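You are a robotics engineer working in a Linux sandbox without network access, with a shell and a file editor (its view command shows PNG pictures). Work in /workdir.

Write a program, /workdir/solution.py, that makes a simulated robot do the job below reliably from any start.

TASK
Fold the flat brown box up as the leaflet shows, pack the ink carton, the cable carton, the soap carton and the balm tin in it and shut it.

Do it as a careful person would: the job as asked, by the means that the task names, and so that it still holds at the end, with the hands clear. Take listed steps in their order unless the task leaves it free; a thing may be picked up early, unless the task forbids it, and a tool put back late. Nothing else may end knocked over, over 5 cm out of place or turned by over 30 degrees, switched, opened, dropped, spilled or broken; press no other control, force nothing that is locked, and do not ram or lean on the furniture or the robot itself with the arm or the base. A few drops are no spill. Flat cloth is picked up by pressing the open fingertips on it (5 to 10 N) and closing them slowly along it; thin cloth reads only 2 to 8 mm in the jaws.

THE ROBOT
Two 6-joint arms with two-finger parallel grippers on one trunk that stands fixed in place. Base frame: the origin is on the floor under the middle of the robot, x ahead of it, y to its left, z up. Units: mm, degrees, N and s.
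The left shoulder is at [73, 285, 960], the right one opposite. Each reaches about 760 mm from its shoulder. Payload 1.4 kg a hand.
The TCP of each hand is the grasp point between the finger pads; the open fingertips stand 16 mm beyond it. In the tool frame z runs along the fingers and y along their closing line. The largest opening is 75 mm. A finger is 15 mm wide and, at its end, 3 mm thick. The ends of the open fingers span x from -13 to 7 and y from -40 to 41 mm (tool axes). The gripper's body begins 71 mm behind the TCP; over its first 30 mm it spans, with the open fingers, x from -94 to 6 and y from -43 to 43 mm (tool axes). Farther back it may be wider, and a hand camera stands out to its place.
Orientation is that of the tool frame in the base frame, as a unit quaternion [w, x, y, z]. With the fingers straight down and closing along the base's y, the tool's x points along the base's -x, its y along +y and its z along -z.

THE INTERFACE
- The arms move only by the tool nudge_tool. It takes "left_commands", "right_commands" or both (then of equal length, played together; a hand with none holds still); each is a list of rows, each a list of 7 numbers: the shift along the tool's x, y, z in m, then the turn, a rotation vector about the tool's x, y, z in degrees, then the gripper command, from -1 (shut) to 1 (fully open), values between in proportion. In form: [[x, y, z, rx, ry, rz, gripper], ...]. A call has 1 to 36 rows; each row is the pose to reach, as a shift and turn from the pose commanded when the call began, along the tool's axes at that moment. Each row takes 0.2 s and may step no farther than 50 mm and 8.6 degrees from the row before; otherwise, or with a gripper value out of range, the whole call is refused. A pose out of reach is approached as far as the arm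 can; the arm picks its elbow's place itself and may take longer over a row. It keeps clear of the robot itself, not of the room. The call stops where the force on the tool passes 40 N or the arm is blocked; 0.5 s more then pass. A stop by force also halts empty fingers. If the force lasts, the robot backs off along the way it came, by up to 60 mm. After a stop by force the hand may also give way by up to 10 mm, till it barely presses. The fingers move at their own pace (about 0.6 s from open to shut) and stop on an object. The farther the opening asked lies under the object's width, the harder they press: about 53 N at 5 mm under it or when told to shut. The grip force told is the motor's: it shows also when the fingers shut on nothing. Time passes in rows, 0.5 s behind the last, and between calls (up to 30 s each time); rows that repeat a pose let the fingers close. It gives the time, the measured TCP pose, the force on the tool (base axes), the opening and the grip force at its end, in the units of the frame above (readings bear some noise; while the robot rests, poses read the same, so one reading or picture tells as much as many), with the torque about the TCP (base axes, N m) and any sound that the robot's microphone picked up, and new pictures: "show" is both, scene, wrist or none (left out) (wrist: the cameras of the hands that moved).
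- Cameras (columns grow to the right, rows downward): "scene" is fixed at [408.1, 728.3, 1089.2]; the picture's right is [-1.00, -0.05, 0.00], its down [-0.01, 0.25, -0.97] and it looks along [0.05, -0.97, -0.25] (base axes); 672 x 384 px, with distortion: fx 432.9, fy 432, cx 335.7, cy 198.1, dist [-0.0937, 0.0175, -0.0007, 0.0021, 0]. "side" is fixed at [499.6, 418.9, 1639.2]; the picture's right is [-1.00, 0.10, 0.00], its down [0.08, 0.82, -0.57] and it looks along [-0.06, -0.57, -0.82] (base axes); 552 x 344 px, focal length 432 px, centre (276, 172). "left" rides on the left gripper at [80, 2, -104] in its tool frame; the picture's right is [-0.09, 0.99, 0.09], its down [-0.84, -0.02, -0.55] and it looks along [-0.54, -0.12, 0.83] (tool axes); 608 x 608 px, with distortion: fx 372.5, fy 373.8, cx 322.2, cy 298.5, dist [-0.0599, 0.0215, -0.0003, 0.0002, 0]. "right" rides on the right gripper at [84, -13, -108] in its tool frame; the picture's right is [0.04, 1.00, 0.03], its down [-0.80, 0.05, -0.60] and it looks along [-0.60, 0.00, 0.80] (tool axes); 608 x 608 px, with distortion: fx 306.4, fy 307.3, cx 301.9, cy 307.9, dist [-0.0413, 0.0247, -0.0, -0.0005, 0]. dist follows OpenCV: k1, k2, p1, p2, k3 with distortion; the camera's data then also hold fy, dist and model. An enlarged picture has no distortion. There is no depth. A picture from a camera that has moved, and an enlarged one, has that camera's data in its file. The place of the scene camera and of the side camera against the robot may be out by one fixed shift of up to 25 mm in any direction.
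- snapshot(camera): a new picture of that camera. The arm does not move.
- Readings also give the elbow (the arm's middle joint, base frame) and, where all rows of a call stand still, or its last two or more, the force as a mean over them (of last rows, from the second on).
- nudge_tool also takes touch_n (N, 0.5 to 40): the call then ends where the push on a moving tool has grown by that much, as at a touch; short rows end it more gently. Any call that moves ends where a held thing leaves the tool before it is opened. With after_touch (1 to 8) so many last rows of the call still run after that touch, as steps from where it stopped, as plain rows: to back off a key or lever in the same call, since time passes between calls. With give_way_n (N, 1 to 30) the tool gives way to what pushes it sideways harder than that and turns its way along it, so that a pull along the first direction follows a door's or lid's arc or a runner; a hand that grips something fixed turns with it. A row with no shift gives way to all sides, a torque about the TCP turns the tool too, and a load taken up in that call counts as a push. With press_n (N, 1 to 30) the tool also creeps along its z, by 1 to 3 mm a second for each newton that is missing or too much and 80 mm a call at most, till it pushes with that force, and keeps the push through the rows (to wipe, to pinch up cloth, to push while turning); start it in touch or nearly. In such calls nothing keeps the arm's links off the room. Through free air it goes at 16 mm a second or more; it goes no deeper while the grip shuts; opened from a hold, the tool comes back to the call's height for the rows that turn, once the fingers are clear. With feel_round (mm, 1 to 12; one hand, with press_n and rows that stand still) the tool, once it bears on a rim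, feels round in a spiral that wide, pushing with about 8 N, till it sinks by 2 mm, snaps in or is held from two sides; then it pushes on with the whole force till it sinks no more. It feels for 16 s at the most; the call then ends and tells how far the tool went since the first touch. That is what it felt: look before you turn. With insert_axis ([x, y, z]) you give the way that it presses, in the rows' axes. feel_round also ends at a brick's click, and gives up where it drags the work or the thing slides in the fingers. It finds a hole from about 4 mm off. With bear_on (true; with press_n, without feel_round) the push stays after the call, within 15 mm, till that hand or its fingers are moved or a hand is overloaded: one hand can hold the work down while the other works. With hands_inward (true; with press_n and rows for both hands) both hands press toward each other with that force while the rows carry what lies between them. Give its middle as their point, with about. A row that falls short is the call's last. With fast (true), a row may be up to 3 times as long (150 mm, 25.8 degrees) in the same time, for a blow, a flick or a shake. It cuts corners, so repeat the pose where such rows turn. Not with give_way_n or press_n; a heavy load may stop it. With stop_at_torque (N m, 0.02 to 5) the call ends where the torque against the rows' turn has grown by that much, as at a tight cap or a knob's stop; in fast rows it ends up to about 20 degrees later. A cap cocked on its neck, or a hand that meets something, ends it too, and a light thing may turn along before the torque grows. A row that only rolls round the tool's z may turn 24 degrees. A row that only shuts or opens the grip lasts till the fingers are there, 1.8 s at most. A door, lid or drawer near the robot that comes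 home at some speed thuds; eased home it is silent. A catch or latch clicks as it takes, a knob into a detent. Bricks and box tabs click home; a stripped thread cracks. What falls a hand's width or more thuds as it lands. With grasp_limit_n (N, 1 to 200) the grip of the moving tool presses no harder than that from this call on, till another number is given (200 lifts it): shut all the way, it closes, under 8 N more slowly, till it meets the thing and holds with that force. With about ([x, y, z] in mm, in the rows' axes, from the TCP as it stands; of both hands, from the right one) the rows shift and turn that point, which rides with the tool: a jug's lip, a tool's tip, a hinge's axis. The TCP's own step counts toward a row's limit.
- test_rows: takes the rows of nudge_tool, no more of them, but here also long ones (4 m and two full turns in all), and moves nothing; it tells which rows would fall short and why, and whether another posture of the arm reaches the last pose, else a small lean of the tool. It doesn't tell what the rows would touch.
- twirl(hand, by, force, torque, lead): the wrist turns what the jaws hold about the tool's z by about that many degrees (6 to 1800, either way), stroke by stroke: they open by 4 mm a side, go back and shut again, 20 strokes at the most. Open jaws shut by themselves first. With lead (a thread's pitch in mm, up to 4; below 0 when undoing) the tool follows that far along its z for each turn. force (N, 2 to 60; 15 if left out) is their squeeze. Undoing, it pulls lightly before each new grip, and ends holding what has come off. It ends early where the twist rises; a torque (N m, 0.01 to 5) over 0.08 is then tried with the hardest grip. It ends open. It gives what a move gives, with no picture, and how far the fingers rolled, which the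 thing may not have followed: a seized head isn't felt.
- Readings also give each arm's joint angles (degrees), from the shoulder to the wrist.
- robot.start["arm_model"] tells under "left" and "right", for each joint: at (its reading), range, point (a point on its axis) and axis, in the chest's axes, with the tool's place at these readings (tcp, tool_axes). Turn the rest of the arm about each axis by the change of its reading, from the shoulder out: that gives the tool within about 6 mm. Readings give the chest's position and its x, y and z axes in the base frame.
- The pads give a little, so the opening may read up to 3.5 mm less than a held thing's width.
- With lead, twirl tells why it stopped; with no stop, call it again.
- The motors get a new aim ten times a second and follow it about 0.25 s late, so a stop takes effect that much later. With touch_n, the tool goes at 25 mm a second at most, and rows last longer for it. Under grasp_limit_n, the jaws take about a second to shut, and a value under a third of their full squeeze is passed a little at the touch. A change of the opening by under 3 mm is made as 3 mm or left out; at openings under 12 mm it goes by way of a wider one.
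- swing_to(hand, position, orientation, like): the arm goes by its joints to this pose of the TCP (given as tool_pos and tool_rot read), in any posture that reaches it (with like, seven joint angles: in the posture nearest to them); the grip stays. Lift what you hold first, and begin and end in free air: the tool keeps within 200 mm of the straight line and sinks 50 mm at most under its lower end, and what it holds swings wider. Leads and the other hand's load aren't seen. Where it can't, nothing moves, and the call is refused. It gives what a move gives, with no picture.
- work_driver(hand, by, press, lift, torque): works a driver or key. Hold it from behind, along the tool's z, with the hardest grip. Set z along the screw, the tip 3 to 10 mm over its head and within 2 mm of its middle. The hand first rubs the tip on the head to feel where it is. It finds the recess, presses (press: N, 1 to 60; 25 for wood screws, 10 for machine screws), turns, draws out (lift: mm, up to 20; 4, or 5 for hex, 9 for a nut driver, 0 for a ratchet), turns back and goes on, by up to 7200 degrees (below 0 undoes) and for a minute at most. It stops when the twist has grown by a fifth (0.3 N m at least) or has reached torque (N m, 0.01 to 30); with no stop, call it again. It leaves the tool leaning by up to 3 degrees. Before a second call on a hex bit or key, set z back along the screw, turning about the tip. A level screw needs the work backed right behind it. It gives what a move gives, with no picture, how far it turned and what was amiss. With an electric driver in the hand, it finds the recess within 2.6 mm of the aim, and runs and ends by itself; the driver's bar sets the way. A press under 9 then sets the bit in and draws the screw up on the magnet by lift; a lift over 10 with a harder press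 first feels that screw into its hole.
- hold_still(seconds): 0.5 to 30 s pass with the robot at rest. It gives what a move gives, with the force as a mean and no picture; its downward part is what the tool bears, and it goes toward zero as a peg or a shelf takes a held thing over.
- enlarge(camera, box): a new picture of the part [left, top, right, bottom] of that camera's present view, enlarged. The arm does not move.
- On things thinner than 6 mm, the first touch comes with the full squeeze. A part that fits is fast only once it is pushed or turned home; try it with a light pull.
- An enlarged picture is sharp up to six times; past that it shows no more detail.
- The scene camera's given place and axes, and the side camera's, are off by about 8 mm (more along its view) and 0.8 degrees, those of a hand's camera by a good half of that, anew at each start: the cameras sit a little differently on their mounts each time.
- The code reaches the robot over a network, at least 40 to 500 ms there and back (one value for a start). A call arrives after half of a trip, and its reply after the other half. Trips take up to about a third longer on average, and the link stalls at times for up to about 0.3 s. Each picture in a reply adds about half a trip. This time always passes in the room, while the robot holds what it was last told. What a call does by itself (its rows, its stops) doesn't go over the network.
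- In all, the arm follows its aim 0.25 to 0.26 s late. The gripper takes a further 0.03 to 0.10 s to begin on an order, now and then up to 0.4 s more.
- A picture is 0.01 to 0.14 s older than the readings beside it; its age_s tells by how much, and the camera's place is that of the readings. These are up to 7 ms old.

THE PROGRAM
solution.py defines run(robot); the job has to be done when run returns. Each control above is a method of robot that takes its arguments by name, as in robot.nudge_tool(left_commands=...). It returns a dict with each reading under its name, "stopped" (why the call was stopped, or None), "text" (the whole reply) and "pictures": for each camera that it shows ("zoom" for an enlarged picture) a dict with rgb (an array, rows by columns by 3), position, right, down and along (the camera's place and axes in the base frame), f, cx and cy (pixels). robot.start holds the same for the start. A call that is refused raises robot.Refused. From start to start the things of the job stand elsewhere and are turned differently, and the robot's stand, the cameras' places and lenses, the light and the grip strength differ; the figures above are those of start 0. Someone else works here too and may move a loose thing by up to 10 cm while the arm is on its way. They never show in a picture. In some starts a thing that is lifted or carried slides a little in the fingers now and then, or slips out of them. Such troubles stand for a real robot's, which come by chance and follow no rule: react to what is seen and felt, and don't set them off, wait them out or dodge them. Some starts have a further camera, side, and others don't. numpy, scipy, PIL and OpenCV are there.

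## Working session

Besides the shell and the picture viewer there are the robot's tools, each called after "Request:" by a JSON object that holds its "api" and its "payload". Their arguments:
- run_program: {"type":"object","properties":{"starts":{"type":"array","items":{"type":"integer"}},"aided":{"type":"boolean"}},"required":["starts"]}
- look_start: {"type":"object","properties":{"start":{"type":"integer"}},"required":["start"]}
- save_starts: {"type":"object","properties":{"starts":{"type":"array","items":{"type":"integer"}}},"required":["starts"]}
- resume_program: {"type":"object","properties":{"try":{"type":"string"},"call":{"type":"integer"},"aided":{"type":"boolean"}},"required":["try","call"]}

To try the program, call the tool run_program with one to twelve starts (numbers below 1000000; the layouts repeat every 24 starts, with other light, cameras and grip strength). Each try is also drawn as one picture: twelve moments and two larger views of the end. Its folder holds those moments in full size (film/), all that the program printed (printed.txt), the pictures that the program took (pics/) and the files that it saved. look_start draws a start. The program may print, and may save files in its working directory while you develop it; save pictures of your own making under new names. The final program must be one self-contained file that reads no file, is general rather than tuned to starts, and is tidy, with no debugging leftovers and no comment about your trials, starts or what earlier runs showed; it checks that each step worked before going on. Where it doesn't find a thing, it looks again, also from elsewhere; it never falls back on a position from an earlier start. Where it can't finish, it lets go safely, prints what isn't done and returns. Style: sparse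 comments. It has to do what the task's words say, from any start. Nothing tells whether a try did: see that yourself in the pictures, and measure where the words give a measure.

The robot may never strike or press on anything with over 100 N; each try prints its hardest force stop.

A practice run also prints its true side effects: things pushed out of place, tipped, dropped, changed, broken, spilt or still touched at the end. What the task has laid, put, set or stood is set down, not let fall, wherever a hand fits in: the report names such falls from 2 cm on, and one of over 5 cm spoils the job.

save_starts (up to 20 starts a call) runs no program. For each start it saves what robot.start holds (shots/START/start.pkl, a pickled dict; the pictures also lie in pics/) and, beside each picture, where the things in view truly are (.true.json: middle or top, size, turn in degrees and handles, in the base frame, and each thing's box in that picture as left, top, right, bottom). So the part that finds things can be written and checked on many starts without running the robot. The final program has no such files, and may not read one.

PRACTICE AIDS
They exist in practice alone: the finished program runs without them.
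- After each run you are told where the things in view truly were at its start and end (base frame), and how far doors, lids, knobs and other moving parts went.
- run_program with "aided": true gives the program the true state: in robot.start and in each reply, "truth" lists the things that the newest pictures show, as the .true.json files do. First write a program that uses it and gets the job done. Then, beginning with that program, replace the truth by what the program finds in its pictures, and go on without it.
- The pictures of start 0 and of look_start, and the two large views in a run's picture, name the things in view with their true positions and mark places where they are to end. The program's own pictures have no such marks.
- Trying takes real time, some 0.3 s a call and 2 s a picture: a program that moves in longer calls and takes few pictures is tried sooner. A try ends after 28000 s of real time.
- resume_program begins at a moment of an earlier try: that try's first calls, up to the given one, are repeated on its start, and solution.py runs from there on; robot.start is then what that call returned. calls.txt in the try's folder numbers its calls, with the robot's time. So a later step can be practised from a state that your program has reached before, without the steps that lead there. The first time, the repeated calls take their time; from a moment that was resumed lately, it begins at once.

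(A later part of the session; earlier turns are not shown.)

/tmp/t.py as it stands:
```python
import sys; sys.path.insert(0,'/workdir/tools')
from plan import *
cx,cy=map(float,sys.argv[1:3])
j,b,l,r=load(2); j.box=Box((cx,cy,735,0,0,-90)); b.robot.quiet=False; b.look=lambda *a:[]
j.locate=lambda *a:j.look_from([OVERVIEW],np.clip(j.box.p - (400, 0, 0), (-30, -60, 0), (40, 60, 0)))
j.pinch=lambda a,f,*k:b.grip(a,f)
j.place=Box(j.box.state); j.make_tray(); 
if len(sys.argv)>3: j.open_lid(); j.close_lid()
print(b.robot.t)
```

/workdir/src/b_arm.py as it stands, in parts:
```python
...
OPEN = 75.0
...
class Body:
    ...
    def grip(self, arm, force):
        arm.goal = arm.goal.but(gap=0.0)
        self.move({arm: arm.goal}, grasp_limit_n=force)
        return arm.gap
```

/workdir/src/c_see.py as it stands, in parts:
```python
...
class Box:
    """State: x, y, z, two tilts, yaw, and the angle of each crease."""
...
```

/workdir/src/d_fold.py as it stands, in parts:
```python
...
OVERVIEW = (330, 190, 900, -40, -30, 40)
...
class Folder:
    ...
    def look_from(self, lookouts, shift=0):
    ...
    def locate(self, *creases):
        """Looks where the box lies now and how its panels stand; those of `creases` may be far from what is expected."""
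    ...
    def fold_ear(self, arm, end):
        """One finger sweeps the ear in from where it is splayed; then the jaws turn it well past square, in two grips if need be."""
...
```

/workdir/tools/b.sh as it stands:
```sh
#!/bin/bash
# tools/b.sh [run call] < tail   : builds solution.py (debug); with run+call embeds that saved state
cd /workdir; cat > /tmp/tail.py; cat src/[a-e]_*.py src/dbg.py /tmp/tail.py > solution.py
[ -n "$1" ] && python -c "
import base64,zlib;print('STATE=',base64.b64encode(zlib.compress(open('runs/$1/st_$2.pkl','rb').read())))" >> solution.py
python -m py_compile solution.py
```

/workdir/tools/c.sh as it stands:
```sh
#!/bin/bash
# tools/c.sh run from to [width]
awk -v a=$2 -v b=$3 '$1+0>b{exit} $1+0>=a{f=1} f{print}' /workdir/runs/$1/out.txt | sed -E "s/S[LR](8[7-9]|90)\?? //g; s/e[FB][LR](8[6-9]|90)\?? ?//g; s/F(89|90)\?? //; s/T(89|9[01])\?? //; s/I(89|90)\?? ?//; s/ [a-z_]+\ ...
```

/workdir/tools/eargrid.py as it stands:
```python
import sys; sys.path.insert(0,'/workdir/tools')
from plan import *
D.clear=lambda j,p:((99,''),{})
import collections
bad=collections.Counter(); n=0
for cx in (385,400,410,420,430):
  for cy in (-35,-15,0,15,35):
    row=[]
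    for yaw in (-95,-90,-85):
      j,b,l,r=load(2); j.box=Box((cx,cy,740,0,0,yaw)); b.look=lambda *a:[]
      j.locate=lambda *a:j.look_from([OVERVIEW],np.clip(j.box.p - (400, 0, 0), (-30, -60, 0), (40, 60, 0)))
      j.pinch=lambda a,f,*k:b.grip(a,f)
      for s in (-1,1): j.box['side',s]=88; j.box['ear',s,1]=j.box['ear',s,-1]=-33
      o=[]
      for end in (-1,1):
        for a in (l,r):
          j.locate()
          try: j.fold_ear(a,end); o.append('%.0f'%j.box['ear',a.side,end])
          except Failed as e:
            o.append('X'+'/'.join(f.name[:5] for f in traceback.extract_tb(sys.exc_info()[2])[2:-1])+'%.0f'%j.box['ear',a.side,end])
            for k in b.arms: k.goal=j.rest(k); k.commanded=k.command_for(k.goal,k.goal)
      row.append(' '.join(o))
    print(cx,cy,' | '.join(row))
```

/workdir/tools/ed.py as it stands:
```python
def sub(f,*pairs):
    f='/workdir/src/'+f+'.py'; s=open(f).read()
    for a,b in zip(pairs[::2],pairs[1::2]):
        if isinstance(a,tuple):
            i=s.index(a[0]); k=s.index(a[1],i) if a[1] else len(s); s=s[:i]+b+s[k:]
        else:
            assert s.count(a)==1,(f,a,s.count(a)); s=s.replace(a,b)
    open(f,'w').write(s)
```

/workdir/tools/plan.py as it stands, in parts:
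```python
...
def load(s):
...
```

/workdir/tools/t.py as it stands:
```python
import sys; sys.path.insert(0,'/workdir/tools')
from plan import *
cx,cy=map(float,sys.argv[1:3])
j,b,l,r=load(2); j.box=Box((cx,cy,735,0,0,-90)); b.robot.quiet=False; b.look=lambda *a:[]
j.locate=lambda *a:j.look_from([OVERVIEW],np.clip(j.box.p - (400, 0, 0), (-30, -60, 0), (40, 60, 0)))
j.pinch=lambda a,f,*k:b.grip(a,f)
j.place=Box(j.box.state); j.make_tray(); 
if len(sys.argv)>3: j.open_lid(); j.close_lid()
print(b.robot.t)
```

```bash
cd /workdir && tools/c.sh 068_start61 197 233 150 | grep -v -E 'retreat|rise|travel'; python - <<'E'
import sys; sys.path.insert(0,'/workdir/tools')
from plan import *
for c in ((420,-35,-95,0),(420,35,-85,1)):
    j,b,l,r=load(2); j.box=Box((c[0],c[1],740,0,0,c[2])); b.look=lambda *a:[]
    j.locate=lambda *a:j.look_from([OVERVIEW],np.clip(j.box.p - (400, 0, 0), (-30, -60, 0), (40, 60, 0)))
    j.pinch=lambda a,f,*k:b.grip(a,f)
    for s in (-1,1): j.box['side',s]=88; j.box['ear',s,1]=-33; j.box['ear',s,-1]=88
    j.locate(); b.robot.quiet=False
    j.fold_ear(b.arms[c[3]],1)
E
```

```text
197 hop L -43,-28,12 d -1,0,0 f -1,0,2 g0 | 417,-20,745,-92,0 eFL85 eFR85 eBR-33
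198 pin L -46,-30,0 d -4,-2,-3 f 0,0,-13 g0 | 417,-20,745,-92,0 eFL85 eFR85 eBR-33
199 hop R 114,68,36 d 2,-1,0 f 0,0,3 g75 | 417,-20,745,-92,0 eFL85 eFR85 eBR-33
200 fold_ear R 87,84,31 d 5,0,1 f -1,0,1 g9 | 417,-20,745,-92,0 SR92 eFL85 eFR85 eBR25
201 grip R 87,84,31 d 5,-1,1 f -1,0,0 g2 | 417,-20,745,-92,0 SR91 eFL85 eFR85 eBR35
202 twist_ear R 84,58,31 d -1,18,1 f 0,-4,5 g7 | 418,-18,746,-90,1 SR82 eFL85 eFR85 eBR131
203 twist_ear R 77,73,30 d 6,10,0 f -1,-2,4 g3 | 418,-18,745,-90,0 SR85 eFL85 eFR85 
204 twist_ear R 76,63,69 d 5,0,-1 f -1,-1,6 g25 | 418,-18,745,-90,0 SR84 eFL85 eFR85 eBR75
205 hop R 49,56,41 d -3,-3,11 f -5,2,-14 g45 | 418,-18,745,-90,0 SR92 eFL85 eFR85 eBR68
## MISS 205 Missed("a finger came down on the card's edge")
## 212 502s locate(front,top) | 419,-18,745,-89,0 eFL85 eFR85 eBR60
## box 407,-20,743,-90 err [-1.6 -1.8  0.  -0.3] sup 0.84 eFR91/85 F-5/-0 T5/0
219 hop L -44,-28,9 d -2,0,-3 f -1,0,1 g0 | 419,-18,745,-89,0 eFL85 eFR85 eBR60
220 pin L -46,-30,0 d -4,-2,-3 f 1,0,-16 g0 | 419,-18,745,-89,0 eFL85 eFR85 eBR60
221 hop R 114,69,35 d 1,0,-1 f 0,-1,4 g75 | 419,-18,745,-89,0 eFL85 eFR85 eBR60
222 fold_ear R 82,83,30 d 1,-1,0 f 0,0,0 g9 | 419,-18,745,-89,0 eFL85 eFR85 eBR46
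223 grip R 83,84,29 d 2,0,-1 f 0,0,1 g2 | 419,-18,745,-89,0 SR92 eFL85 eFR85 eBR35
224 twist_ear R 84,53,29 d 2,12,-1 f 0,-3,8 g5 | 417,-18,745,-89,0 SR84 eFL85 eFR85 eBR132
225 twist_ear R 77,68,30 d 6,5,0 f -1,-2,5 g3 | 417,-18,745,-89,0 eFL85 eFR85 
226 twist_ear R 76,64,69 d 5,1,-1 f -1,-1,3 g24 | 417,-18,745,-89,0 eFL85 eFR85 eBR78
227 hop R 51,58,28 d -1,-1,-2 f 1,0,2 g46 | 417,-18,745,-89,0 eFL85 eFR85 eBR78
228 grip R 51,61,27 d -2,2,-3 f 1,-1,3 g2 | 417,-18,745,-89,0 SR86 eFL85 eFR85 eBR95
229 twist_ear R 69,40,27 d -11,17,-3 f 3,-2,3 g3 | 420,-17,745,-86,0 SR86 eFL85 eFR85 eBR145
230 twist_ear R 52,65,28 d -1,2,-2 f 1,-1,3 g3 | 417,-20,745,-88,0 SR86 eFL85 eFR85 
231 twist_ear R 53,62,68 d 1,-1,-2 f 1,0,2 g24 | 417,-20,745,-88,0 SR86 eFL85 eFR85 eBR85
232 hop R 191,0,87 d 1,0,-3 f 0,0,3 g0 | 417,-20,745,-88,0 SR86 eFL85 eFR85 eBR85
2 pin/hop r:42J4  
3 fold_ear/pin r:49J3  Rf:SR=5 Rb:SR=6
4 straddle/hop l:13J3  Rf:SR=5 Rb:SR=6
5 fold_ear l:1J3  Lf:eBL=0 Rf:SR=5 Rb:SR=6
6 <lambda>/grip l:1J3  Rf:SR=5 Rb:SR=6
7 fold_ear/twist_ear l:2J3 gap 28 body-body Rf:SR=5 Rb:SR=6 Lf:SL=5
8 fold_ear/twist_ear l:9J6 gap 29 body-body Lf:SL=7 Rf:SR=5 Rb:SR=6
9 fold_ear/twist_ear l:9J3 gap 30 fB-body Rf:SR=5 Rb:SR=6
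10 straddle/hop l:8J3 gap 13 cam-j5 Rf:SR=5 Rb:SR=6 Lf:SL=0
11 <lambda>/grip l:12J6 gap 20 cam-j5 Lf:SL=0 Lf:eBL=0 Rf:SR=5 Rb:SR=6
12 fold_ear/twist_ear l:8J3 gap 19 cam-j5 Lf:SL=0 Lf:eBL=0 Rf:SR=5 Rb:SR=6
13 fold_ear/twist_ear l:6J6 gap 20 cam-j5 Lf:SL=0 Lf:eBL=0 Rf:SR=5 Rb:SR=6
14 fold_ear/twist_ear l:6J6 gap 14 cam-j5 Lf:SL=1 Lf:eBL=2 Rf:SR=5 Rb:SR=6
15 fold_ear/hop l:12J6 gap 22 cam-j5 Rf:SR=5 Rb:SR=6
16 look_from/rise l:18J4 r:43J3  
17 look_from/travel l:22J4 r:37J4  
2 pin/hop l:42J4  
3 fold_ear/pin l:49J3  Lf:SL=5 Lb:SL=6
4 straddle/hop r:13J3  Lf:SL=5 Lb:SL=6
5 fold_ear r:1J3  Lf:SL=5 Lb:SL=6 Rf:eBR=0
6 <lambda>/grip r:1J3  Lf:SL=5 Lb:SL=6
7 fold_ear/twist_ear r:2J3 gap 28 body-body Lf:SL=5 Lb:SL=6 Rf:SR=5
8 fold_ear/twist_ear r:9J6 gap 29 body-body Lf:SL=5 Lb:SL=6 Rf:SR=7
9 fold_ear/twist_ear r:9J3 gap 30 body-fA Lf:SL=5 Lb:SL=6
10 straddle/hop r:8J3 gap 13 j5-cam Lf:SL=5 Lb:SL=6 Rf:SR=0
11 <lambda>/grip r:12J6 gap 20 j5-cam Lf:SL=5 Lb:SL=6 Rf:SR=0 Rf:eBR=0
12 fold_ear/twist_ear r:8J3 gap 19 j5-cam Lf:SL=5 Lb:SL=6 Rf:SR=0 Rf:eBR=0
13 fold_ear/twist_ear r:6J6 gap 20 j5-cam Lf:SL=5 Lb:SL=6 Rf:SR=0 Rf:eBR=0
14 fold_ear/twist_ear r:6J6 gap 14 j5-cam Lf:SL=5 Lb:SL=6 Rf:SR=1 Rf:eBR=2
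15 fold_ear/hop r:12J6 gap 22 j5-cam Lf:SL=5 Lb:SL=6
16 look_from/rise l:43J3 r:18J4  
17 look_from/travel l:37J4 r:22J4  
```

```bash
cd /workdir && python - <<'E'
import sys; sys.path.insert(0,'tools')
from ed import sub
sub('d_fold', 'np.clip(27 + 1.5 * (start - self.box["ear", s, end]), 45, OPEN)', 'min(36 + 1.5 * (start - self.box["ear", s, end]), OPEN)')
E
python tools/eargrid.py | grep X; python tools/t.py 400 0 1 | tail -1; python tools/plan.py 0 6 13 17 | cut -c1-260; mkdir -p old/src_ctx12 && cp src/[a-e]_*.py old/src_ctx12/; tools/b.sh < tools/full.txt
```

```text
430 -35 90 Xpin/hop-33 X-33 90 | 90 90 90 90 | 90 90 90 90
430 35 90 90 90 90 | 90 90 90 90 | Xpin/hop-33 90 90 X-33
601.6
0 @400,-16 aw0; ink :l t20 r0 s-67>11; cabl:l t20 r0 s-85>-7; soap:r t10 r0 s-7>9; balm:r t20 r0 s0>-39; balm:l t20 r0 s0>5; |; cabl:l t20 r0 s-7>40; ink :l t20 r0 s11>48; soap:r t10 r0 s9>-43; balm:l t20 r0 s0>40 211s 4s
6 @400,16 aw0; balm:r t20 r0 s0>-18; soap:r t20 r15 s-85>-39; soap:l t20 r0 s47>-27; |; cabl:l t20 r0 s-5>48; ink :l t20 r0 s2>40; soap:l t20 r0 s-27>40; balm:r t20 r0 s0>-43 170s 2s
13 @400,-16 aw0; ink :l t10 r0 s18>14; cabl:l t20 r-8 s83>-7; soap:r t10 r0 s-2>-14; |; cabl:l t20 r0 s-7>40; ink :l t20 r0 s14>48; soap:r t10 r0 s-14>-43; balm:r t20 r0 s0>-50 160s 2s
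17 @400,16 aw0; soap:r t20 r0 s-38>-17; ink :r t40 r0 s-42>-13; |; cabl:l t20 r0 s-90>40; ink :r t20 r0 s-13>-43; soap:r t20 r0 s-17>-43; balm:l t20 r0 s0>40 139s 1s
```

Request:
{"api": "run_program", "payload": {"starts": [65,61,55,57,60,63,64,66,67,85], "aided": true}}

```text
start 65: the program ran to its end; ended at 1067 s after 383 calls; force stops 0; side effects: none; picture: runs/069_start65/film.png
truly, at the start (base frame, mm): flat brown box middle [435.0, 22.0, 750.0], turned -70.0 degrees; ink carton middle [602.0, -121.0, 758.0], turned 66.0 degrees; flat brown box inside top [436.0, 23.0, 752.0], turned -70.0 degrees; cable carton middle [353.0, 266.0, 758.0], turned 174.0 degrees; soap carton middle [376.0, -192.0, 758.0], turned -109.0 degrees; balm tin middle [445.0, 296.0, 758.0], turned -83.0 degrees; flat brown box inner wall middle [296.0, -28.0, 750.0], turned to -0.0 degrees (shut 90.0, open 0.0); flat brown box wall top middle [322.0, -19.0, 750.0], turned to -0.0 degrees (shut 90.0, open 0.0); flat brown box front wall middle [349.0, -9.0, 750.0], turned to -0.0 degrees (shut 90.0, open 0.0); flat brown box right front ear middle [389.0, -123.0, 750.0], turned to -0.0 degrees (shut 90.0, open 0.0); flat brown box left front ear middle [307.0, 105.0, 750.0], turned to -0.0 degrees (shut 90.0, open 0.0); flat brown box right side middle [476.0, -92.0, 750.0], turned to 0.0 degrees (shut 90.0, open 0.0); flat brown box left side middle [393.0, 137.0, 750.0], turned to 0.0 degrees (shut 90.0, open 0.0); flat brown box left back ear middle [479.0, 168.0, 750.0], turned to 0.0 degrees (shut 90.0, open 0.0); flat brown box back wall middle [521.0, 54.0, 750.0], turned to -0.0 degrees (shut 90.0, open 0.0); flat brown box right back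 ear middle [562.0, -61.0, 750.0], turned to 0.0 degrees (shut 90.0, open 0.0)
truly, at the end (base frame, mm): flat brown box middle [362.0, 17.0, 750.0], turned -90.0 degrees; ink carton middle [369.0, -22.0, 761.0], turned 90.0 degrees; flat brown box inside top [364.0, 17.0, 752.0], turned -90.0 degrees; cable carton middle [373.0, 57.0, 761.0], turned -89.0 degrees; balm tin middle [372.0, 57.0, 780.0], turned -83.0 degrees; flat brown box left side middle [362.0, 113.0, 776.0], turned to 89.6 degrees (shut 90.0, open 0.0); flat brown box left lid wing middle [366.0, 106.0, 781.0], turned to 98.1 degrees (shut 90.0, open 0.0); flat brown box left front ear middle [299.0, 84.0, 776.0], turned to 89.6 degrees (shut 90.0, open 0.0); flat brown box right side middle [363.0, -80.0, 776.0], turned to 89.3 degrees (shut 90.0, open 0.0); flat brown box right lid wing middle [367.0, -75.0, 781.0], turned to 91.3 degrees (shut 90.0, open 0.0); flat brown box right front ear middle [299.0, -51.0, 776.0], turned to 89.6 degrees (shut 90.0, open 0.0); flat brown box left back ear middle [426.0, 86.0, 776.0], turned to 89.4 degrees (shut 90.0, open 0.0); flat brown box wall top middle [299.0, 17.0, 801.0], turned to 88.2 degrees (shut 90.0, open 0.0); flat brown box lid flap middle [307.0, 17.0, 778.0], turned to 86.7 degrees (shut 90.0, open 0.0); flat brown box front wall middle [296.0, 17.0, 776.0], turned to 89.4 degrees (shut 90.0, open 0.0); flat brown box inner wall middle [303.0, 17.0, 776.0], turned to 91.0 degrees (shut 90.0, open 0.0)
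truly, parts that move: flat brown box inner wall turns from 90 (shut) to 0 (open) degrees: -0 at the start, -0 to 109.8 on the way, 91 at the end; flat brown box wall top turns from 90 (shut) to 0 (open) degrees: -0 at the start, -0 to 98.1 on the way, 88.2 at the end; flat brown box front wall turns from 90 (shut) to 0 (open) degrees: -0 at the start, -0 to 90.5 on the way, 89.4 at the end; flat brown box right front ear turns from 90 (shut) to 0 (open) degrees: -0 at the start, -69.4 to 150.9 on the way, 89.6 at the end; flat brown box left front ear turns from 90 (shut) to 0 (open) degrees: -0 at the start, -71.2 to 148.4 on the way, 89.6 at the end; flat brown box right side turns from 90 (shut) to 0 (open) degrees: 0 at the start, 0 to 158.2 on the way, 89.3 at the end; flat brown box left side turns from 90 (shut) to 0 (open) degrees: 0 at the start, 0 to 158.8 on the way, 89.6 at the end; flat brown box left back ear turns from 90 (shut) to 0 (open) degrees: 0 at the start, -71.2 to 146.2 on the way, 89.4 at the end

start 61: the program ran to its end; ended at 966 s after 381 calls; force stops 0; side effects: none; picture: runs/069_start61/film.png
truly, at the start (base frame, mm): flat brown box middle [456.0, -62.0, 745.0], turned -116.0 degrees; ink carton middle [322.0, 160.0, 752.0], turned 77.0 degrees; flat brown box inside top [458.0, -62.0, 746.0], turned -116.0 degrees; cable carton middle [583.0, 139.0, 752.0], turned -25.0 degrees; soap carton middle [495.0, -277.0, 753.0], turned -93.0 degrees; balm tin middle [405.0, -294.0, 752.0], turned -54.0 degrees; flat brown box right side middle [402.0, -171.0, 745.0], turned to 0.0 degrees (shut 90.0, open 0.0); flat brown box right front ear middle [319.0, -130.0, 745.0], turned to -0.0 degrees (shut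 90.0, open 0.0); flat brown box right back ear middle [484.0, -211.0, 745.0], turned to 0.0 degrees (shut 90.0, open 0.0); flat brown box inner wall middle [323.0, 4.0, 745.0], turned to -0.0 degrees (shut 90.0, open 0.0); flat brown box left front ear middle [427.0, 88.0, 745.0], turned to -0.0 degrees (shut 90.0, open 0.0); flat brown box wall top middle [348.0, -9.0, 745.0], turned to -0.0 degrees (shut 90.0, open 0.0); flat brown box front wall middle [374.0, -21.0, 745.0], turned to -0.0 degrees (shut 90.0, open 0.0); flat brown box right lid wing middle [570.0, -241.0, 745.0], turned to 0.0 degrees (shut 90.0, open 0.0); flat brown box back wall middle [538.0, -102.0, 745.0], turned to -0.0 degrees (shut 90.0, open 0.0); flat brown box left side middle [510.0, 48.0, 745.0], turned to 0.0 degrees (shut 90.0, open 0.0)
truly, at the end (base frame, mm): flat brown box middle [378.0, -4.0, 745.0], turned -87.0 degrees; ink carton middle [387.0, -42.0, 755.0], turned 93.0 degrees; flat brown box inside top [380.0, -4.0, 746.0], turned -87.0 degrees; cable carton middle [379.0, 34.0, 755.0], turned -87.0 degrees; soap carton middle [387.0, -45.0, 774.0], turned -88.0 degrees; balm tin middle [386.0, 31.0, 772.0], turned -52.0 degrees; flat brown box right side middle [384.0, -101.0, 770.0], turned to 89.4 degrees (shut 90.0, open 0.0); flat brown box right lid wing middle [388.0, -96.0, 775.0], turned to 90.7 degrees (shut 90.0, open 0.0); flat brown box left side middle [373.0, 92.0, 770.0], turned to 89.4 degrees (shut 90.0, open 0.0); flat brown box right front ear middle [319.0, -75.0, 770.0], turned to 89.6 degrees (shut 90.0, open 0.0); flat brown box left lid wing middle [377.0, 85.0, 776.0], turned to 98.7 degrees (shut 90.0, open 0.0); flat brown box left front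 ear middle [311.0, 59.0, 770.0], turned to 89.6 degrees (shut 90.0, open 0.0); hub cover middle [552.0, 266.0, 756.0], turned 132.0 degrees; flat brown box right back ear middle [445.0, -69.0, 770.0], turned to 89.4 degrees (shut 90.0, open 0.0); flat brown box left back ear middle [438.0, 68.0, 770.0], turned to 89.4 degrees (shut 90.0, open 0.0); flat brown box wall top middle [315.0, -8.0, 795.0], turned to 87.6 degrees (shut 90.0, open 0.0)
truly, parts that move: flat brown box right side turns from 90 (shut) to 0 (open) degrees: 0 at the start, 0 to 158 on the way, 89.4 at the end; flat brown box right front ear turns from 90 (shut) to 0 (open) degrees: -0 at the start, -68.6 to 150.1 on the way, 89.6 at the end; flat brown box right back ear turns from 90 (shut) to 0 (open) degrees: 0 at the start, -68.5 to 148.4 on the way, 89.4 at the end; flat brown box inner wall turns from 90 (shut) to 0 (open) degrees: -0 at the start, -0 to 110 on the way, 91.5 at the end; flat brown box left front ear turns from 90 (shut) to 0 (open) degrees: -0 at the start, -72 to 151.8 on the way, 89.6 at the end; flat brown box wall top turns from 90 (shut) to 0 (open) degrees: -0 at the start, -0 to 98.2 on the way, 87.6 at the end; flat brown box front wall turns from 90 (shut) to 0 (open) degrees: -0 at the start, -0 to 90.6 on the way, 89.4 at the end; flat brown box right lid wing turns from 90 (shut) to 0 (open) degrees: 0 at the start, 0 to 172 on the way, 90.7 at the end

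start 55: the program ran to its end; ended at 879 s after 363 calls; force stops 0; side effects: none; picture: runs/069_start55/film.png
truly, at the start (base frame, mm): flat brown box middle [395.0, -65.0, 737.0], turned -97.0 degrees; ink carton middle [460.0, 186.0, 746.0], turned 25.0 degrees; flat brown box inside top [396.0, -66.0, 739.0], turned -97.0 degrees; cable carton middle [295.0, 220.0, 745.0], turned -5.0 degrees; soap carton middle [381.0, -241.0, 747.0], turned -144.0 degrees; balm tin middle [483.0, -290.0, 745.0], turned -115.0 degrees; flat brown box right side middle [380.0, -186.0, 737.0], turned to -0.0 degrees (shut 90.0, open 0.0); flat brown box right front ear middle [288.0, -175.0, 737.0], turned to 0.0 degrees (shut 90.0, open 0.0); flat brown box right back ear middle [470.0, -197.0, 737.0], turned to 0.0 degrees (shut 90.0, open 0.0); flat brown box front wall middle [304.0, -54.0, 737.0], turned to -0.0 degrees (shut 90.0, open 0.0); flat brown box wall top middle [276.0, -50.0, 737.0], turned to -0.0 degrees (shut 90.0, open 0.0); flat brown box left front ear middle [318.0, 67.0, 737.0], turned to -0.0 degrees (shut 90.0, open 0.0); flat brown box inner wall middle [248.0, -47.0, 737.0], turned to -0.0 degrees (shut 90.0, open 0.0); flat brown box back wall middle [486.0, -77.0, 737.0], turned to -0.0 degrees (shut 90.0, open 0.0); flat brown box right lid wing middle [561.0, -198.0, 737.0], turned to 0.0 degrees (shut 90.0, open 0.0); flat brown box left side middle [410.0, 55.0, 737.0], turned to 0.0 degrees (shut 90.0, open 0.0)
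truly, at the end (base frame, mm): flat brown box middle [374.0, -7.0, 737.0], turned -86.0 degrees; ink carton middle [382.0, -43.0, 749.0], turned 94.0 degrees; flat brown box inside top [375.0, -7.0, 739.0], turned -86.0 degrees; cable carton middle [379.0, 33.0, 748.0], turned 94.0 degrees; soap carton middle [386.0, -46.0, 768.0], turned -86.0 degrees; flat brown box right side middle [380.0, -103.0, 762.0], turned to 89.4 degrees (shut 90.0, open 0.0); flat brown box right lid wing middle [383.0, -98.0, 767.0], turned to 91.1 degrees (shut 90.0, open 0.0); flat brown box right front ear middle [315.0, -78.0, 763.0], turned to 89.6 degrees (shut 90.0, open 0.0); flat brown box left side middle [367.0, 90.0, 762.0], turned to 89.4 degrees (shut 90.0, open 0.0); flat brown box left lid wing middle [371.0, 82.0, 767.0], turned to 99.2 degrees (shut 90.0, open 0.0); flat brown box left front ear middle [306.0, 56.0, 763.0], turned to 89.6 degrees (shut 90.0, open 0.0); flat brown box right back ear middle [442.0, -71.0, 763.0], turned to 89.5 degrees (shut 90.0, open 0.0); flat brown box wall top middle [310.0, -11.0, 787.0], turned to 87.7 degrees (shut 90.0, open 0.0); flat brown box left back ear middle [433.0, 66.0, 763.0], turned to 89.5 degrees (shut 90.0, open 0.0); flat brown box front wall middle [307.0, -11.0, 762.0], turned to 89.4 degrees (shut 90.0, open 0.0); flat brown box inner wall middle [314.0, -11.0, 763.0], turned to 91.5 degrees (shut 90.0, open 0.0)
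truly, parts that move: flat brown box right side turns from 90 (shut) to 0 (open) degrees: -0 at the start, -0 to 158.9 on the way, 89.4 at the end; flat brown box right front ear turns from 90 (shut) to 0 (open) degrees: 0 at the start, -71.6 to 152.6 on the way, 89.6 at the end; flat brown box right back ear turns from 90 (shut) to 0 (open) degrees: 0 at the start, -71.5 to 150.8 on the way, 89.5 at the end; flat brown box front wall turns from 90 (shut) to 0 (open) degrees: -0 at the start, -0 to 90.5 on the way, 89.4 at the end; flat brown box wall top turns from 90 (shut) to 0 (open) degrees: -0 at the start, -0 to 97.8 on the way, 87.7 at the end; flat brown box left front ear turns from 90 (shut) to 0 (open) degrees: -0 at the start, -72.1 to 149.9 on the way, 89.6 at the end; flat brown box inner wall turns from 90 (shut) to 0 (open) degrees: -0 at the start, -0 to 109.5 on the way, 91.5 at the end; flat brown box back wall turns from 90 (shut) to 0 (open) degrees: -0 at the start, -0.9 to 90.5 on the way, 89.2 at the end

start 57: the program ran to its end; ended at 959 s after 411 calls; force stops 0; side effects: none; picture: runs/069_start57/film.png
truly, at the start (base frame, mm): flat brown box middle [404.0, -78.0, 739.0], turned -69.0 degrees; ink carton middle [531.0, 103.0, 749.0], turned 58.0 degrees; flat brown box inside top [405.0, -77.0, 740.0], turned -69.0 degrees; cable carton middle [382.0, -295.0, 746.0], turned 19.0 degrees; soap carton middle [349.0, 178.0, 746.0], turned -115.0 degrees; balm tin middle [476.0, -278.0, 746.0], turned 149.0 degrees; flat brown box left front ear middle [274.0, 3.0, 739.0], turned to -0.0 degrees (shut 90.0, open 0.0); flat brown box left side middle [360.0, 36.0, 739.0], turned to 0.0 degrees (shut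 90.0, open 0.0); flat brown box front wall middle [318.0, -111.0, 739.0], turned to -0.0 degrees (shut 90.0, open 0.0); flat brown box wall top middle [292.0, -121.0, 739.0], turned to -0.0 degrees (shut 90.0, open 0.0); flat brown box inner wall middle [266.0, -131.0, 739.0], turned to -0.0 degrees (shut 90.0, open 0.0); flat brown box left back ear middle [445.0, 69.0, 739.0], turned to 0.0 degrees (shut 90.0, open 0.0); flat brown box back wall middle [489.0, -45.0, 739.0], turned to -0.0 degrees (shut 90.0, open 0.0); flat brown box left lid wing middle [533.0, 91.0, 739.0], turned to -0.0 degrees (shut 90.0, open 0.0); flat brown box right front ear middle [361.0, -224.0, 739.0], turned to -0.0 degrees (shut 90.0, open 0.0); flat brown box right side middle [448.0, -191.0, 739.0], turned to 0.0 degrees (shut 90.0, open 0.0)
truly, at the end (base frame, mm): flat brown box middle [368.0, -9.0, 739.0], turned -89.0 degrees; ink carton middle [373.0, 32.0, 749.0], turned 89.0 degrees; flat brown box inside top [369.0, -9.0, 740.0], turned -89.0 degrees; soap carton middle [376.0, 31.0, 767.0], turned -89.0 degrees; balm tin middle [377.0, -46.0, 766.0], turned 64.0 degrees; flat brown box right side middle [369.0, -105.0, 764.0], turned to 89.4 degrees (shut 90.0, open 0.0); flat brown box right lid wing middle [373.0, -100.0, 770.0], turned to 90.8 degrees (shut 90.0, open 0.0); flat brown box right front ear middle [305.0, -77.0, 764.0], turned to 89.6 degrees (shut 90.0, open 0.0); flat brown box left side middle [366.0, 88.0, 764.0], turned to 89.3 degrees (shut 90.0, open 0.0); flat brown box left lid wing middle [371.0, 81.0, 770.0], turned to 98.8 degrees (shut 90.0, open 0.0); flat brown box left front ear middle [303.0, 58.0, 764.0], turned to 89.6 degrees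 (shut 90.0, open 0.0); hub cover middle [541.0, 234.0, 750.0], turned 36.0 degrees; flat brown box right back ear middle [432.0, -77.0, 764.0], turned to 89.4 degrees (shut 90.0, open 0.0); flat brown box wall top middle [304.0, -9.0, 789.0], turned to 89.5 degrees (shut 90.0, open 0.0); flat brown box left back ear middle [430.0, 61.0, 764.0], turned to 89.4 degrees (shut 90.0, open 0.0); flat brown box lid flap middle [312.0, -9.0, 767.0], turned to 86.9 degrees (shut 90.0, open 0.0)
truly, parts that move: flat brown box left front ear turns from 90 (shut) to 0 (open) degrees: -0 at the start, -70.4 to 149.3 on the way, 89.6 at the end; flat brown box left side turns from 90 (shut) to 0 (open) degrees: 0 at the start, 0 to 158.5 on the way, 89.3 at the end; flat brown box front wall turns from 90 (shut) to 0 (open) degrees: -0 at the start, -0 to 90.5 on the way, 89.4 at the end; flat brown box wall top turns from 90 (shut) to 0 (open) degrees: -0 at the start, -0 to 96.7 on the way, 89.5 at the end; flat brown box inner wall turns from 90 (shut) to 0 (open) degrees: -0 at the start, -0 to 107.6 on the way, 89.7 at the end; flat brown box left back ear turns from 90 (shut) to 0 (open) degrees: 0 at the start, -70.4 to 146.9 on the way, 89.4 at the end; flat brown box back wall turns from 90 (shut) to 0 (open) degrees: -0 at the start, -0.9 to 90.5 on the way, 87.5 at the end; flat brown box left lid wing turns from 90 (shut) to 0 (open) degrees: -0 at the start, -0 to 165.4 on the way, 98.8 at the end

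start 60: the program ran to its end; ended at 987 s after 403 calls; force stops 0; side effects: none; picture: runs/069_start60/film.png
truly, at the start (base frame, mm): flat brown box middle [376.0, -98.0, 749.0], turned -75.0 degrees; ink carton middle [371.0, 131.0, 757.0], turned -107.0 degrees; flat brown box inside top [378.0, -97.0, 751.0], turned -75.0 degrees; cable carton middle [563.0, 121.0, 757.0], turned -118.0 degrees; soap carton middle [462.0, -346.0, 756.0], turned 163.0 degrees; balm tin middle [247.0, -316.0, 756.0], turned -102.0 degrees; flat brown box right front ear middle [319.0, -239.0, 749.0], turned to -0.0 degrees (shut 90.0, open 0.0); flat brown box right side middle [408.0, -215.0, 749.0], turned to 0.0 degrees (shut 90.0, open 0.0); flat brown box front wall middle [288.0, -122.0, 749.0], turned to -0.0 degrees (shut 90.0, open 0.0); flat brown box wall top middle [260.0, -129.0, 749.0], turned to -0.0 degrees (shut 90.0, open 0.0); flat brown box inner wall middle [234.0, -137.0, 749.0], turned to -0.0 degrees (shut 90.0, open 0.0); flat brown box right back ear middle [496.0, -191.0, 749.0], turned to 0.0 degrees (shut 90.0, open 0.0); flat brown box back wall middle [465.0, -74.0, 749.0], turned to -0.0 degrees (shut 90.0, open 0.0); flat brown box left front ear middle [255.0, -5.0, 749.0], turned to -0.0 degrees (shut 90.0, open 0.0); flat brown box left side middle [344.0, 20.0, 749.0], turned to 0.0 degrees (shut 90.0, open 0.0); wheel tyre middle [561.0, 561.0, 760.0], turned -78.0 degrees
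truly, at the end (base frame, mm): flat brown box middle [382.0, -10.0, 749.0], turned -91.0 degrees; ink carton middle [391.0, -42.0, 760.0], turned -91.0 degrees; flat brown box inside top [384.0, -10.0, 751.0], turned -91.0 degrees; cable carton middle [393.0, 32.0, 760.0], turned -90.0 degrees; soap carton middle [393.0, -46.0, 779.0], turned 89.0 degrees; balm tin middle [389.0, 28.0, 778.0], turned -8.0 degrees; flat brown box right side middle [381.0, -107.0, 774.0], turned to 89.3 degrees (shut 90.0, open 0.0); flat brown box left side middle [384.0, 87.0, 774.0], turned to 89.3 degrees (shut 90.0, open 0.0); flat brown box right front ear middle [318.0, -76.0, 775.0], turned to 89.6 degrees (shut 90.0, open 0.0); flat brown box left front ear middle [320.0, 59.0, 775.0], turned to 89.6 degrees (shut 90.0, open 0.0); flat brown box right lid wing middle [512.0, -100.0, 844.0], turned to 103.5 degrees (shut 90.0, open 0.0); flat brown box right back ear middle [446.0, -80.0, 775.0], turned to 87.5 degrees (shut 90.0, open 0.0); flat brown box left lid wing middle [516.0, 86.0, 843.0], turned to 68.4 degrees (shut 90.0, open 0.0); flat brown box left back ear middle [447.0, 58.0, 775.0], turned to 88.9 degrees (shut 90.0, open 0.0); flat brown box wall top middle [319.0, -9.0, 800.0], turned to 85.5 degrees (shut 90.0, open 0.0); flat brown box front wall middle [316.0, -9.0, 774.0], turned to 89.4 degrees (shut 90.0, open 0.0)
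truly, parts that move: flat brown box right front ear turns from 90 (shut) to 0 (open) degrees: -0 at the start, -52.6 to 147.8 on the way, 89.6 at the end; flat brown box right side turns from 90 (shut) to 0 (open) degrees: 0 at the start, 0 to 153.3 on the way, 89.3 at the end; flat brown box front wall turns from 90 (shut) to 0 (open) degrees: -0 at the start, -0 to 90.5 on the way, 89.4 at the end; flat brown box wall top turns from 90 (shut) to 0 (open) degrees: -0 at the start, -0 to 98.4 on the way, 85.5 at the end; flat brown box inner wall turns from 90 (shut) to 0 (open) degrees: -0 at the start, -0 to 109.1 on the way, 93.7 at the end; flat brown box right back ear turns from 90 (shut) to 0 (open) degrees: 0 at the start, -52.6 to 150.7 on the way, 87.5 at the end; flat brown box back wall turns from 90 (shut) to 0 (open) degrees: -0 at the start, -0.9 to 73.7 on the way, 41.4 at the end; flat brown box left front ear turns from 90 (shut) to 0 (open) degrees: -0 at the start, -49.5 to 149.2 on the way, 89.6 at the end
Stopped: the right hand cannot reach [491. -84. 951.]. Not done: shutting the lid.

start 63: the program ran to its end; ended at 878 s after 360 calls; force stops 0; side effects: none; picture: runs/069_start63/film.png
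truly, at the start (base frame, mm): flat brown box middle [429.0, 49.0, 738.0], turned -71.0 degrees; ink carton middle [334.0, 302.0, 745.0], turned -6.0 degrees; flat brown box inside top [431.0, 50.0, 739.0], turned -71.0 degrees; cable carton middle [343.0, -185.0, 744.0], turned 88.0 degrees; soap carton middle [412.0, 269.0, 745.0], turned 170.0 degrees; balm tin middle [543.0, -167.0, 746.0], turned -129.0 degrees; flat brown box inner wall middle [289.0, 1.0, 738.0], turned to -0.0 degrees (shut 90.0, open 0.0); flat brown box left side middle [390.0, 164.0, 738.0], turned to 0.0 degrees (shut 90.0, open 0.0); flat brown box wall top middle [316.0, 10.0, 738.0], turned to -0.0 degrees (shut 90.0, open 0.0); flat brown box left front ear middle [302.0, 134.0, 738.0], turned to -0.0 degrees (shut 90.0, open 0.0); flat brown box front wall middle [343.0, 19.0, 738.0], turned to -0.0 degrees (shut 90.0, open 0.0); flat brown box right front ear middle [382.0, -96.0, 738.0], turned to -0.0 degrees (shut 90.0, open 0.0); flat brown box left back ear middle [476.0, 194.0, 738.0], turned to 0.0 degrees (shut 90.0, open 0.0); flat brown box right side middle [469.0, -66.0, 738.0], turned to 0.0 degrees (shut 90.0, open 0.0); flat brown box back wall middle [516.0, 79.0, 738.0], turned to -0.0 degrees (shut 90.0, open 0.0); flat brown box left lid wing middle [565.0, 213.0, 738.0], turned to 0.0 degrees (shut 90.0, open 0.0)
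truly, at the end (base frame, mm): flat brown box middle [376.0, 26.0, 738.0], turned -89.0 degrees; flat brown box inside top [377.0, 26.0, 739.0], turned -89.0 degrees; cable carton middle [383.0, -13.0, 747.0], turned 90.0 degrees; soap carton middle [379.0, 68.0, 765.0], turned 90.0 degrees; balm tin middle [385.0, -11.0, 765.0], turned -167.0 degrees; flat brown box left side middle [374.0, 123.0, 763.0], turned to 89.5 degrees (shut 90.0, open 0.0); flat brown box left lid wing middle [378.0, 116.0, 767.0], turned to 97.2 degrees (shut 90.0, open 0.0); flat brown box left front ear middle [311.0, 93.0, 763.0], turned to 89.6 degrees (shut 90.0, open 0.0); flat brown box right side middle [378.0, -70.0, 763.0], turned to 89.5 degrees (shut 90.0, open 0.0); flat brown box right lid wing middle [382.0, -65.0, 767.0], turned to 91.3 degrees (shut 90.0, open 0.0); flat brown box right front ear middle [314.0, -42.0, 763.0], turned to 89.6 degrees (shut 90.0, open 0.0); flat brown box left back ear middle [438.0, 96.0, 763.0], turned to 89.5 degrees (shut 90.0, open 0.0); hub cover middle [566.0, 348.0, 749.0], turned 123.0 degrees; flat brown box wall top middle [312.0, 25.0, 788.0], turned to 88.1 degrees (shut 90.0, open 0.0); flat brown box front wall middle [309.0, 25.0, 763.0], turned to 89.4 degrees (shut 90.0, open 0.0); flat brown box inner wall middle [316.0, 25.0, 763.0], turned to 91.1 degrees (shut 90.0, open 0.0)
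truly, parts that move: flat brown box inner wall turns from 90 (shut) to 0 (open) degrees: -0 at the start, -0 to 108.4 on the way, 91.1 at the end; flat brown box left side turns from 90 (shut) to 0 (open) degrees: 0 at the start, 0 to 158.5 on the way, 89.5 at the end; flat brown box wall top turns from 90 (shut) to 0 (open) degrees: -0 at the start, -0 to 97.3 on the way, 88.1 at the end; flat brown box left front ear turns from 90 (shut) to 0 (open) degrees: -0 at the start, -70.3 to 150.8 on the way, 89.6 at the end; flat brown box front wall turns from 90 (shut) to 0 (open) degrees: -0 at the start, -0 to 90.5 on the way, 89.4 at the end; flat brown box right front ear turns from 90 (shut) to 0 (open) degrees: -0 at the start, -70.1 to 148.5 on the way, 89.6 at the end; flat brown box left back ear turns from 90 (shut) to 0 (open) degrees: 0 at the start, -70.3 to 149.7 on the way, 89.5 at the end; flat brown box right side turns from 90 (shut) to 0 (open) degrees: 0 at the start, 0 to 158.4 on the way, 89.5 at the end

start 64: the program ran to its end; ended at 890 s after 373 calls; force stops 0; side effects: none; picture: runs/069_start64/film.png
truly, at the start (base frame, mm): flat brown box middle [422.0, -74.0, 732.0], turned -57.0 degrees; ink carton middle [418.0, 176.0, 739.0], turned -123.0 degrees; flat brown box inside top [424.0, -73.0, 733.0], turned -57.0 degrees; cable carton middle [579.0, 131.0, 742.0], turned -77.0 degrees; soap carton middle [314.0, -301.0, 740.0], turned -18.0 degrees; balm tin middle [596.0, -280.0, 739.0], turned 155.0 degrees; flat brown box inner wall middle [299.0, -155.0, 732.0], turned to 0.0 degrees (shut 90.0, open 0.0); flat brown box wall top middle [322.0, -140.0, 732.0], turned to 0.0 degrees (shut 90.0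, open 0.0); flat brown box right front ear middle [412.0, -227.0, 732.0], turned to -0.0 degrees (shut 90.0, open 0.0); flat brown box front wall middle [346.0, -125.0, 732.0], turned to 0.0 degrees (shut 90.0, open 0.0); flat brown box left side middle [356.0, 27.0, 732.0], turned to 0.0 degrees (shut 90.0, open 0.0); flat brown box right side middle [489.0, -176.0, 732.0], turned to -0.0 degrees (shut 90.0, open 0.0); flat brown box left back ear middle [432.0, 77.0, 732.0], turned to 0.0 degrees (shut 90.0, open 0.0); flat brown box left front ear middle [278.0, -23.0, 732.0], turned to 0.0 degrees (shut 90.0, open 0.0); flat brown box left lid wing middle [513.0, 118.0, 732.0], turned to 0.0 degrees (shut 90.0, open 0.0); flat brown box back wall middle [499.0, -24.0, 732.0], turned to 0.0 degrees (shut 90.0, open 0.0)
truly, at the end (base frame, mm): flat brown box middle [377.0, -5.0, 732.0], turned -88.0 degrees; ink carton middle [381.0, -39.0, 742.0], turned -88.0 degrees; flat brown box inside top [379.0, -5.0, 733.0], turned -88.0 degrees; cable carton middle [391.0, 35.0, 742.0], turned -87.0 degrees; soap carton middle [385.0, -43.0, 762.0], turned -88.0 degrees; balm tin middle [384.0, 30.0, 760.0], turned 153.0 degrees; flat brown box right side middle [381.0, -101.0, 757.0], turned to 89.4 degrees (shut 90.0, open 0.0); flat brown box right lid wing middle [384.0, -96.0, 762.0], turned to 91.8 degrees (shut 90.0, open 0.0); flat brown box right front ear middle [316.0, -75.0, 757.0], turned to 89.6 degrees (shut 90.0, open 0.0); flat brown box left side middle [373.0, 92.0, 757.0], turned to 89.4 degrees (shut 90.0, open 0.0); flat brown box left lid wing middle [377.0, 85.0, 762.0], turned to 98.0 degrees (shut 90.0, open 0.0); flat brown box left front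 ear middle [311.0, 60.0, 757.0], turned to 89.6 degrees (shut 90.0, open 0.0); flat brown box right back ear middle [443.0, -71.0, 757.0], turned to 89.5 degrees (shut 90.0, open 0.0); flat brown box wall top middle [314.0, -7.0, 782.0], turned to 87.9 degrees (shut 90.0, open 0.0); flat brown box left back ear middle [438.0, 67.0, 757.0], turned to 89.5 degrees (shut 90.0, open 0.0); flat brown box front wall middle [310.0, -7.0, 757.0], turned to 89.4 degrees (shut 90.0, open 0.0)
truly, parts that move: flat brown box inner wall turns from 90 (shut) to 0 (open) degrees: 0 at the start, 0 to 107.4 on the way, 91.3 at the end; flat brown box wall top turns from 90 (shut) to 0 (open) degrees: 0 at the start, 0 to 98.1 on the way, 87.9 at the end; flat brown box right front ear turns from 90 (shut) to 0 (open) degrees: -0 at the start, -71.9 to 150.8 on the way, 89.6 at the end; flat brown box front wall turns from 90 (shut) to 0 (open) degrees: 0 at the start, 0 to 90.5 on the way, 89.4 at the end; flat brown box left side turns from 90 (shut) to 0 (open) degrees: 0 at the start, 0 to 158 on the way, 89.4 at the end; flat brown box right side turns from 90 (shut) to 0 (open) degrees: -0 at the start, -0 to 159 on the way, 89.4 at the end; flat brown box left back ear turns from 90 (shut) to 0 (open) degrees: 0 at the start, -68.8 to 146.3 on the way, 89.5 at the end; flat brown box left front ear turns from 90 (shut) to 0 (open) degrees: 0 at the start, -68.9 to 149 on the way, 89.6 at the end

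start 66: the program ran to its end; ended at 887 s after 362 calls; force stops 0; side effects: none; picture: runs/069_start66/film.png
truly, at the start (base frame, mm): flat brown box middle [465.0, -18.0, 747.0], turned -85.0 degrees; ink carton middle [397.0, 234.0, 754.0], turned -39.0 degrees; flat brown box inside top [467.0, -18.0, 749.0], turned -85.0 degrees; cable carton middle [499.0, 197.0, 754.0], turned -115.0 degrees; soap carton middle [313.0, -240.0, 755.0], turned -1.0 degrees; balm tin middle [645.0, -195.0, 755.0], turned -61.0 degrees; flat brown box left front ear middle [363.0, 96.0, 747.0], turned to -0.0 degrees (shut 90.0, open 0.0); flat brown box right front ear middle [383.0, -146.0, 747.0], turned to -0.0 degrees (shut 90.0, open 0.0); flat brown box inner wall middle [317.0, -30.0, 747.0], turned to -0.0 degrees (shut 90.0, open 0.0); flat brown box wall top middle [345.0, -27.0, 747.0], turned to -0.0 degrees (shut 90.0, open 0.0); flat brown box right side middle [475.0, -139.0, 747.0], turned to 0.0 degrees (shut 90.0, open 0.0); flat brown box left side middle [455.0, 103.0, 747.0], turned to 0.0 degrees (shut 90.0, open 0.0); flat brown box front wall middle [374.0, -25.0, 747.0], turned to -0.0 degrees (shut 90.0, open 0.0); flat brown box right back ear middle [566.0, -132.0, 747.0], turned to 0.0 degrees (shut 90.0, open 0.0); flat brown box left back ear middle [546.0, 111.0, 747.0], turned to 0.0 degrees (shut 90.0, open 0.0); flat brown box back wall middle [557.0, -11.0, 747.0], turned to -0.0 degrees (shut 90.0, open 0.0)
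truly, at the end (base frame, mm): flat brown box middle [366.0, -7.0, 747.0], turned -89.0 degrees; ink carton middle [372.0, -42.0, 757.0], turned -90.0 degrees; flat brown box inside top [368.0, -7.0, 749.0], turned -89.0 degrees; cable carton middle [380.0, 34.0, 757.0], turned -90.0 degrees; soap carton middle [374.0, -46.0, 775.0], turned -90.0 degrees; balm tin middle [378.0, 29.0, 775.0], turned -78.0 degrees; flat brown box right lid wing middle [371.0, -99.0, 782.0], turned to 91.1 degrees (shut 90.0, open 0.0); flat brown box right side middle [368.0, -103.0, 772.0], turned to 90.0 degrees (shut 90.0, open 0.0); flat brown box left side middle [365.0, 90.0, 772.0], turned to 89.7 degrees (shut 90.0, open 0.0); flat brown box right front ear middle [304.0, -75.0, 772.0], turned to 89.6 degrees (shut 90.0, open 0.0); flat brown box left lid wing middle [369.0, 82.0, 782.0], turned to 98.8 degrees (shut 90.0, open 0.0); flat brown box left front ear middle [302.0, 60.0, 772.0], turned to 89.6 degrees (shut 90.0, open 0.0); flat brown box left back ear middle [429.0, 62.0, 772.0], turned to 89.4 degrees (shut 90.0, open 0.0); flat brown box wall top middle [303.0, -8.0, 797.0], turned to 88.7 degrees (shut 90.0, open 0.0); flat brown box lid flap middle [311.0, -8.0, 784.0], turned to 89.6 degrees (shut 90.0, open 0.0); flat brown box front wall middle [300.0, -8.0, 772.0], turned to 89.4 degrees (shut 90.0, open 0.0)
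truly, parts that move: flat brown box left front ear turns from 90 (shut) to 0 (open) degrees: -0 at the start, -70.4 to 149.1 on the way, 89.6 at the end; flat brown box right front ear turns from 90 (shut) to 0 (open) degrees: -0 at the start, -69.8 to 147.4 on the way, 89.6 at the end; flat brown box inner wall turns from 90 (shut) to 0 (open) degrees: -0 at the start, -0 to 109.8 on the way, 90.5 at the end; flat brown box wall top turns from 90 (shut) to 0 (open) degrees: -0 at the start, -0 to 96.1 on the way, 88.7 at the end; flat brown box right side turns from 90 (shut) to 0 (open) degrees: 0 at the start, 0 to 158.3 on the way, 90 at the end; flat brown box left side turns from 90 (shut) to 0 (open) degrees: 0 at the start, 0 to 158.5 on the way, 89.7 at the end; flat brown box front wall turns from 90 (shut) to 0 (open) degrees: -0 at the start, -0 to 90.5 on the way, 89.4 at the end; flat brown box right back ear turns from 90 (shut) to 0 (open) degrees: 0 at the start, -69.8 to 148 on the way, 89.4 at the end

start 67: the program ran to its end; ended at 919 s after 384 calls; force stops 0; side effects: none; picture: runs/069_start67/film.png
truly, at the start (base frame, mm): flat brown box middle [431.0, 30.0, 742.0], turned -87.0 degrees; ink carton middle [457.0, 304.0, 750.0], turned -101.0 degrees; flat brown box inside top [433.0, 30.0, 744.0], turned -87.0 degrees; cable carton middle [485.0, -168.0, 749.0], turned -94.0 degrees; soap carton middle [331.0, 286.0, 750.0], turned -9.0 degrees; balm tin middle [356.0, -170.0, 750.0], turned -111.0 degrees; flat brown box right front ear middle [345.0, -96.0, 742.0], turned to -0.0 degrees (shut 90.0, open 0.0); hub cover middle [577.0, 447.0, 754.0], turned 69.0 degrees; flat brown box left front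 ear middle [333.0, 146.0, 742.0], turned to -0.0 degrees (shut 90.0, open 0.0)
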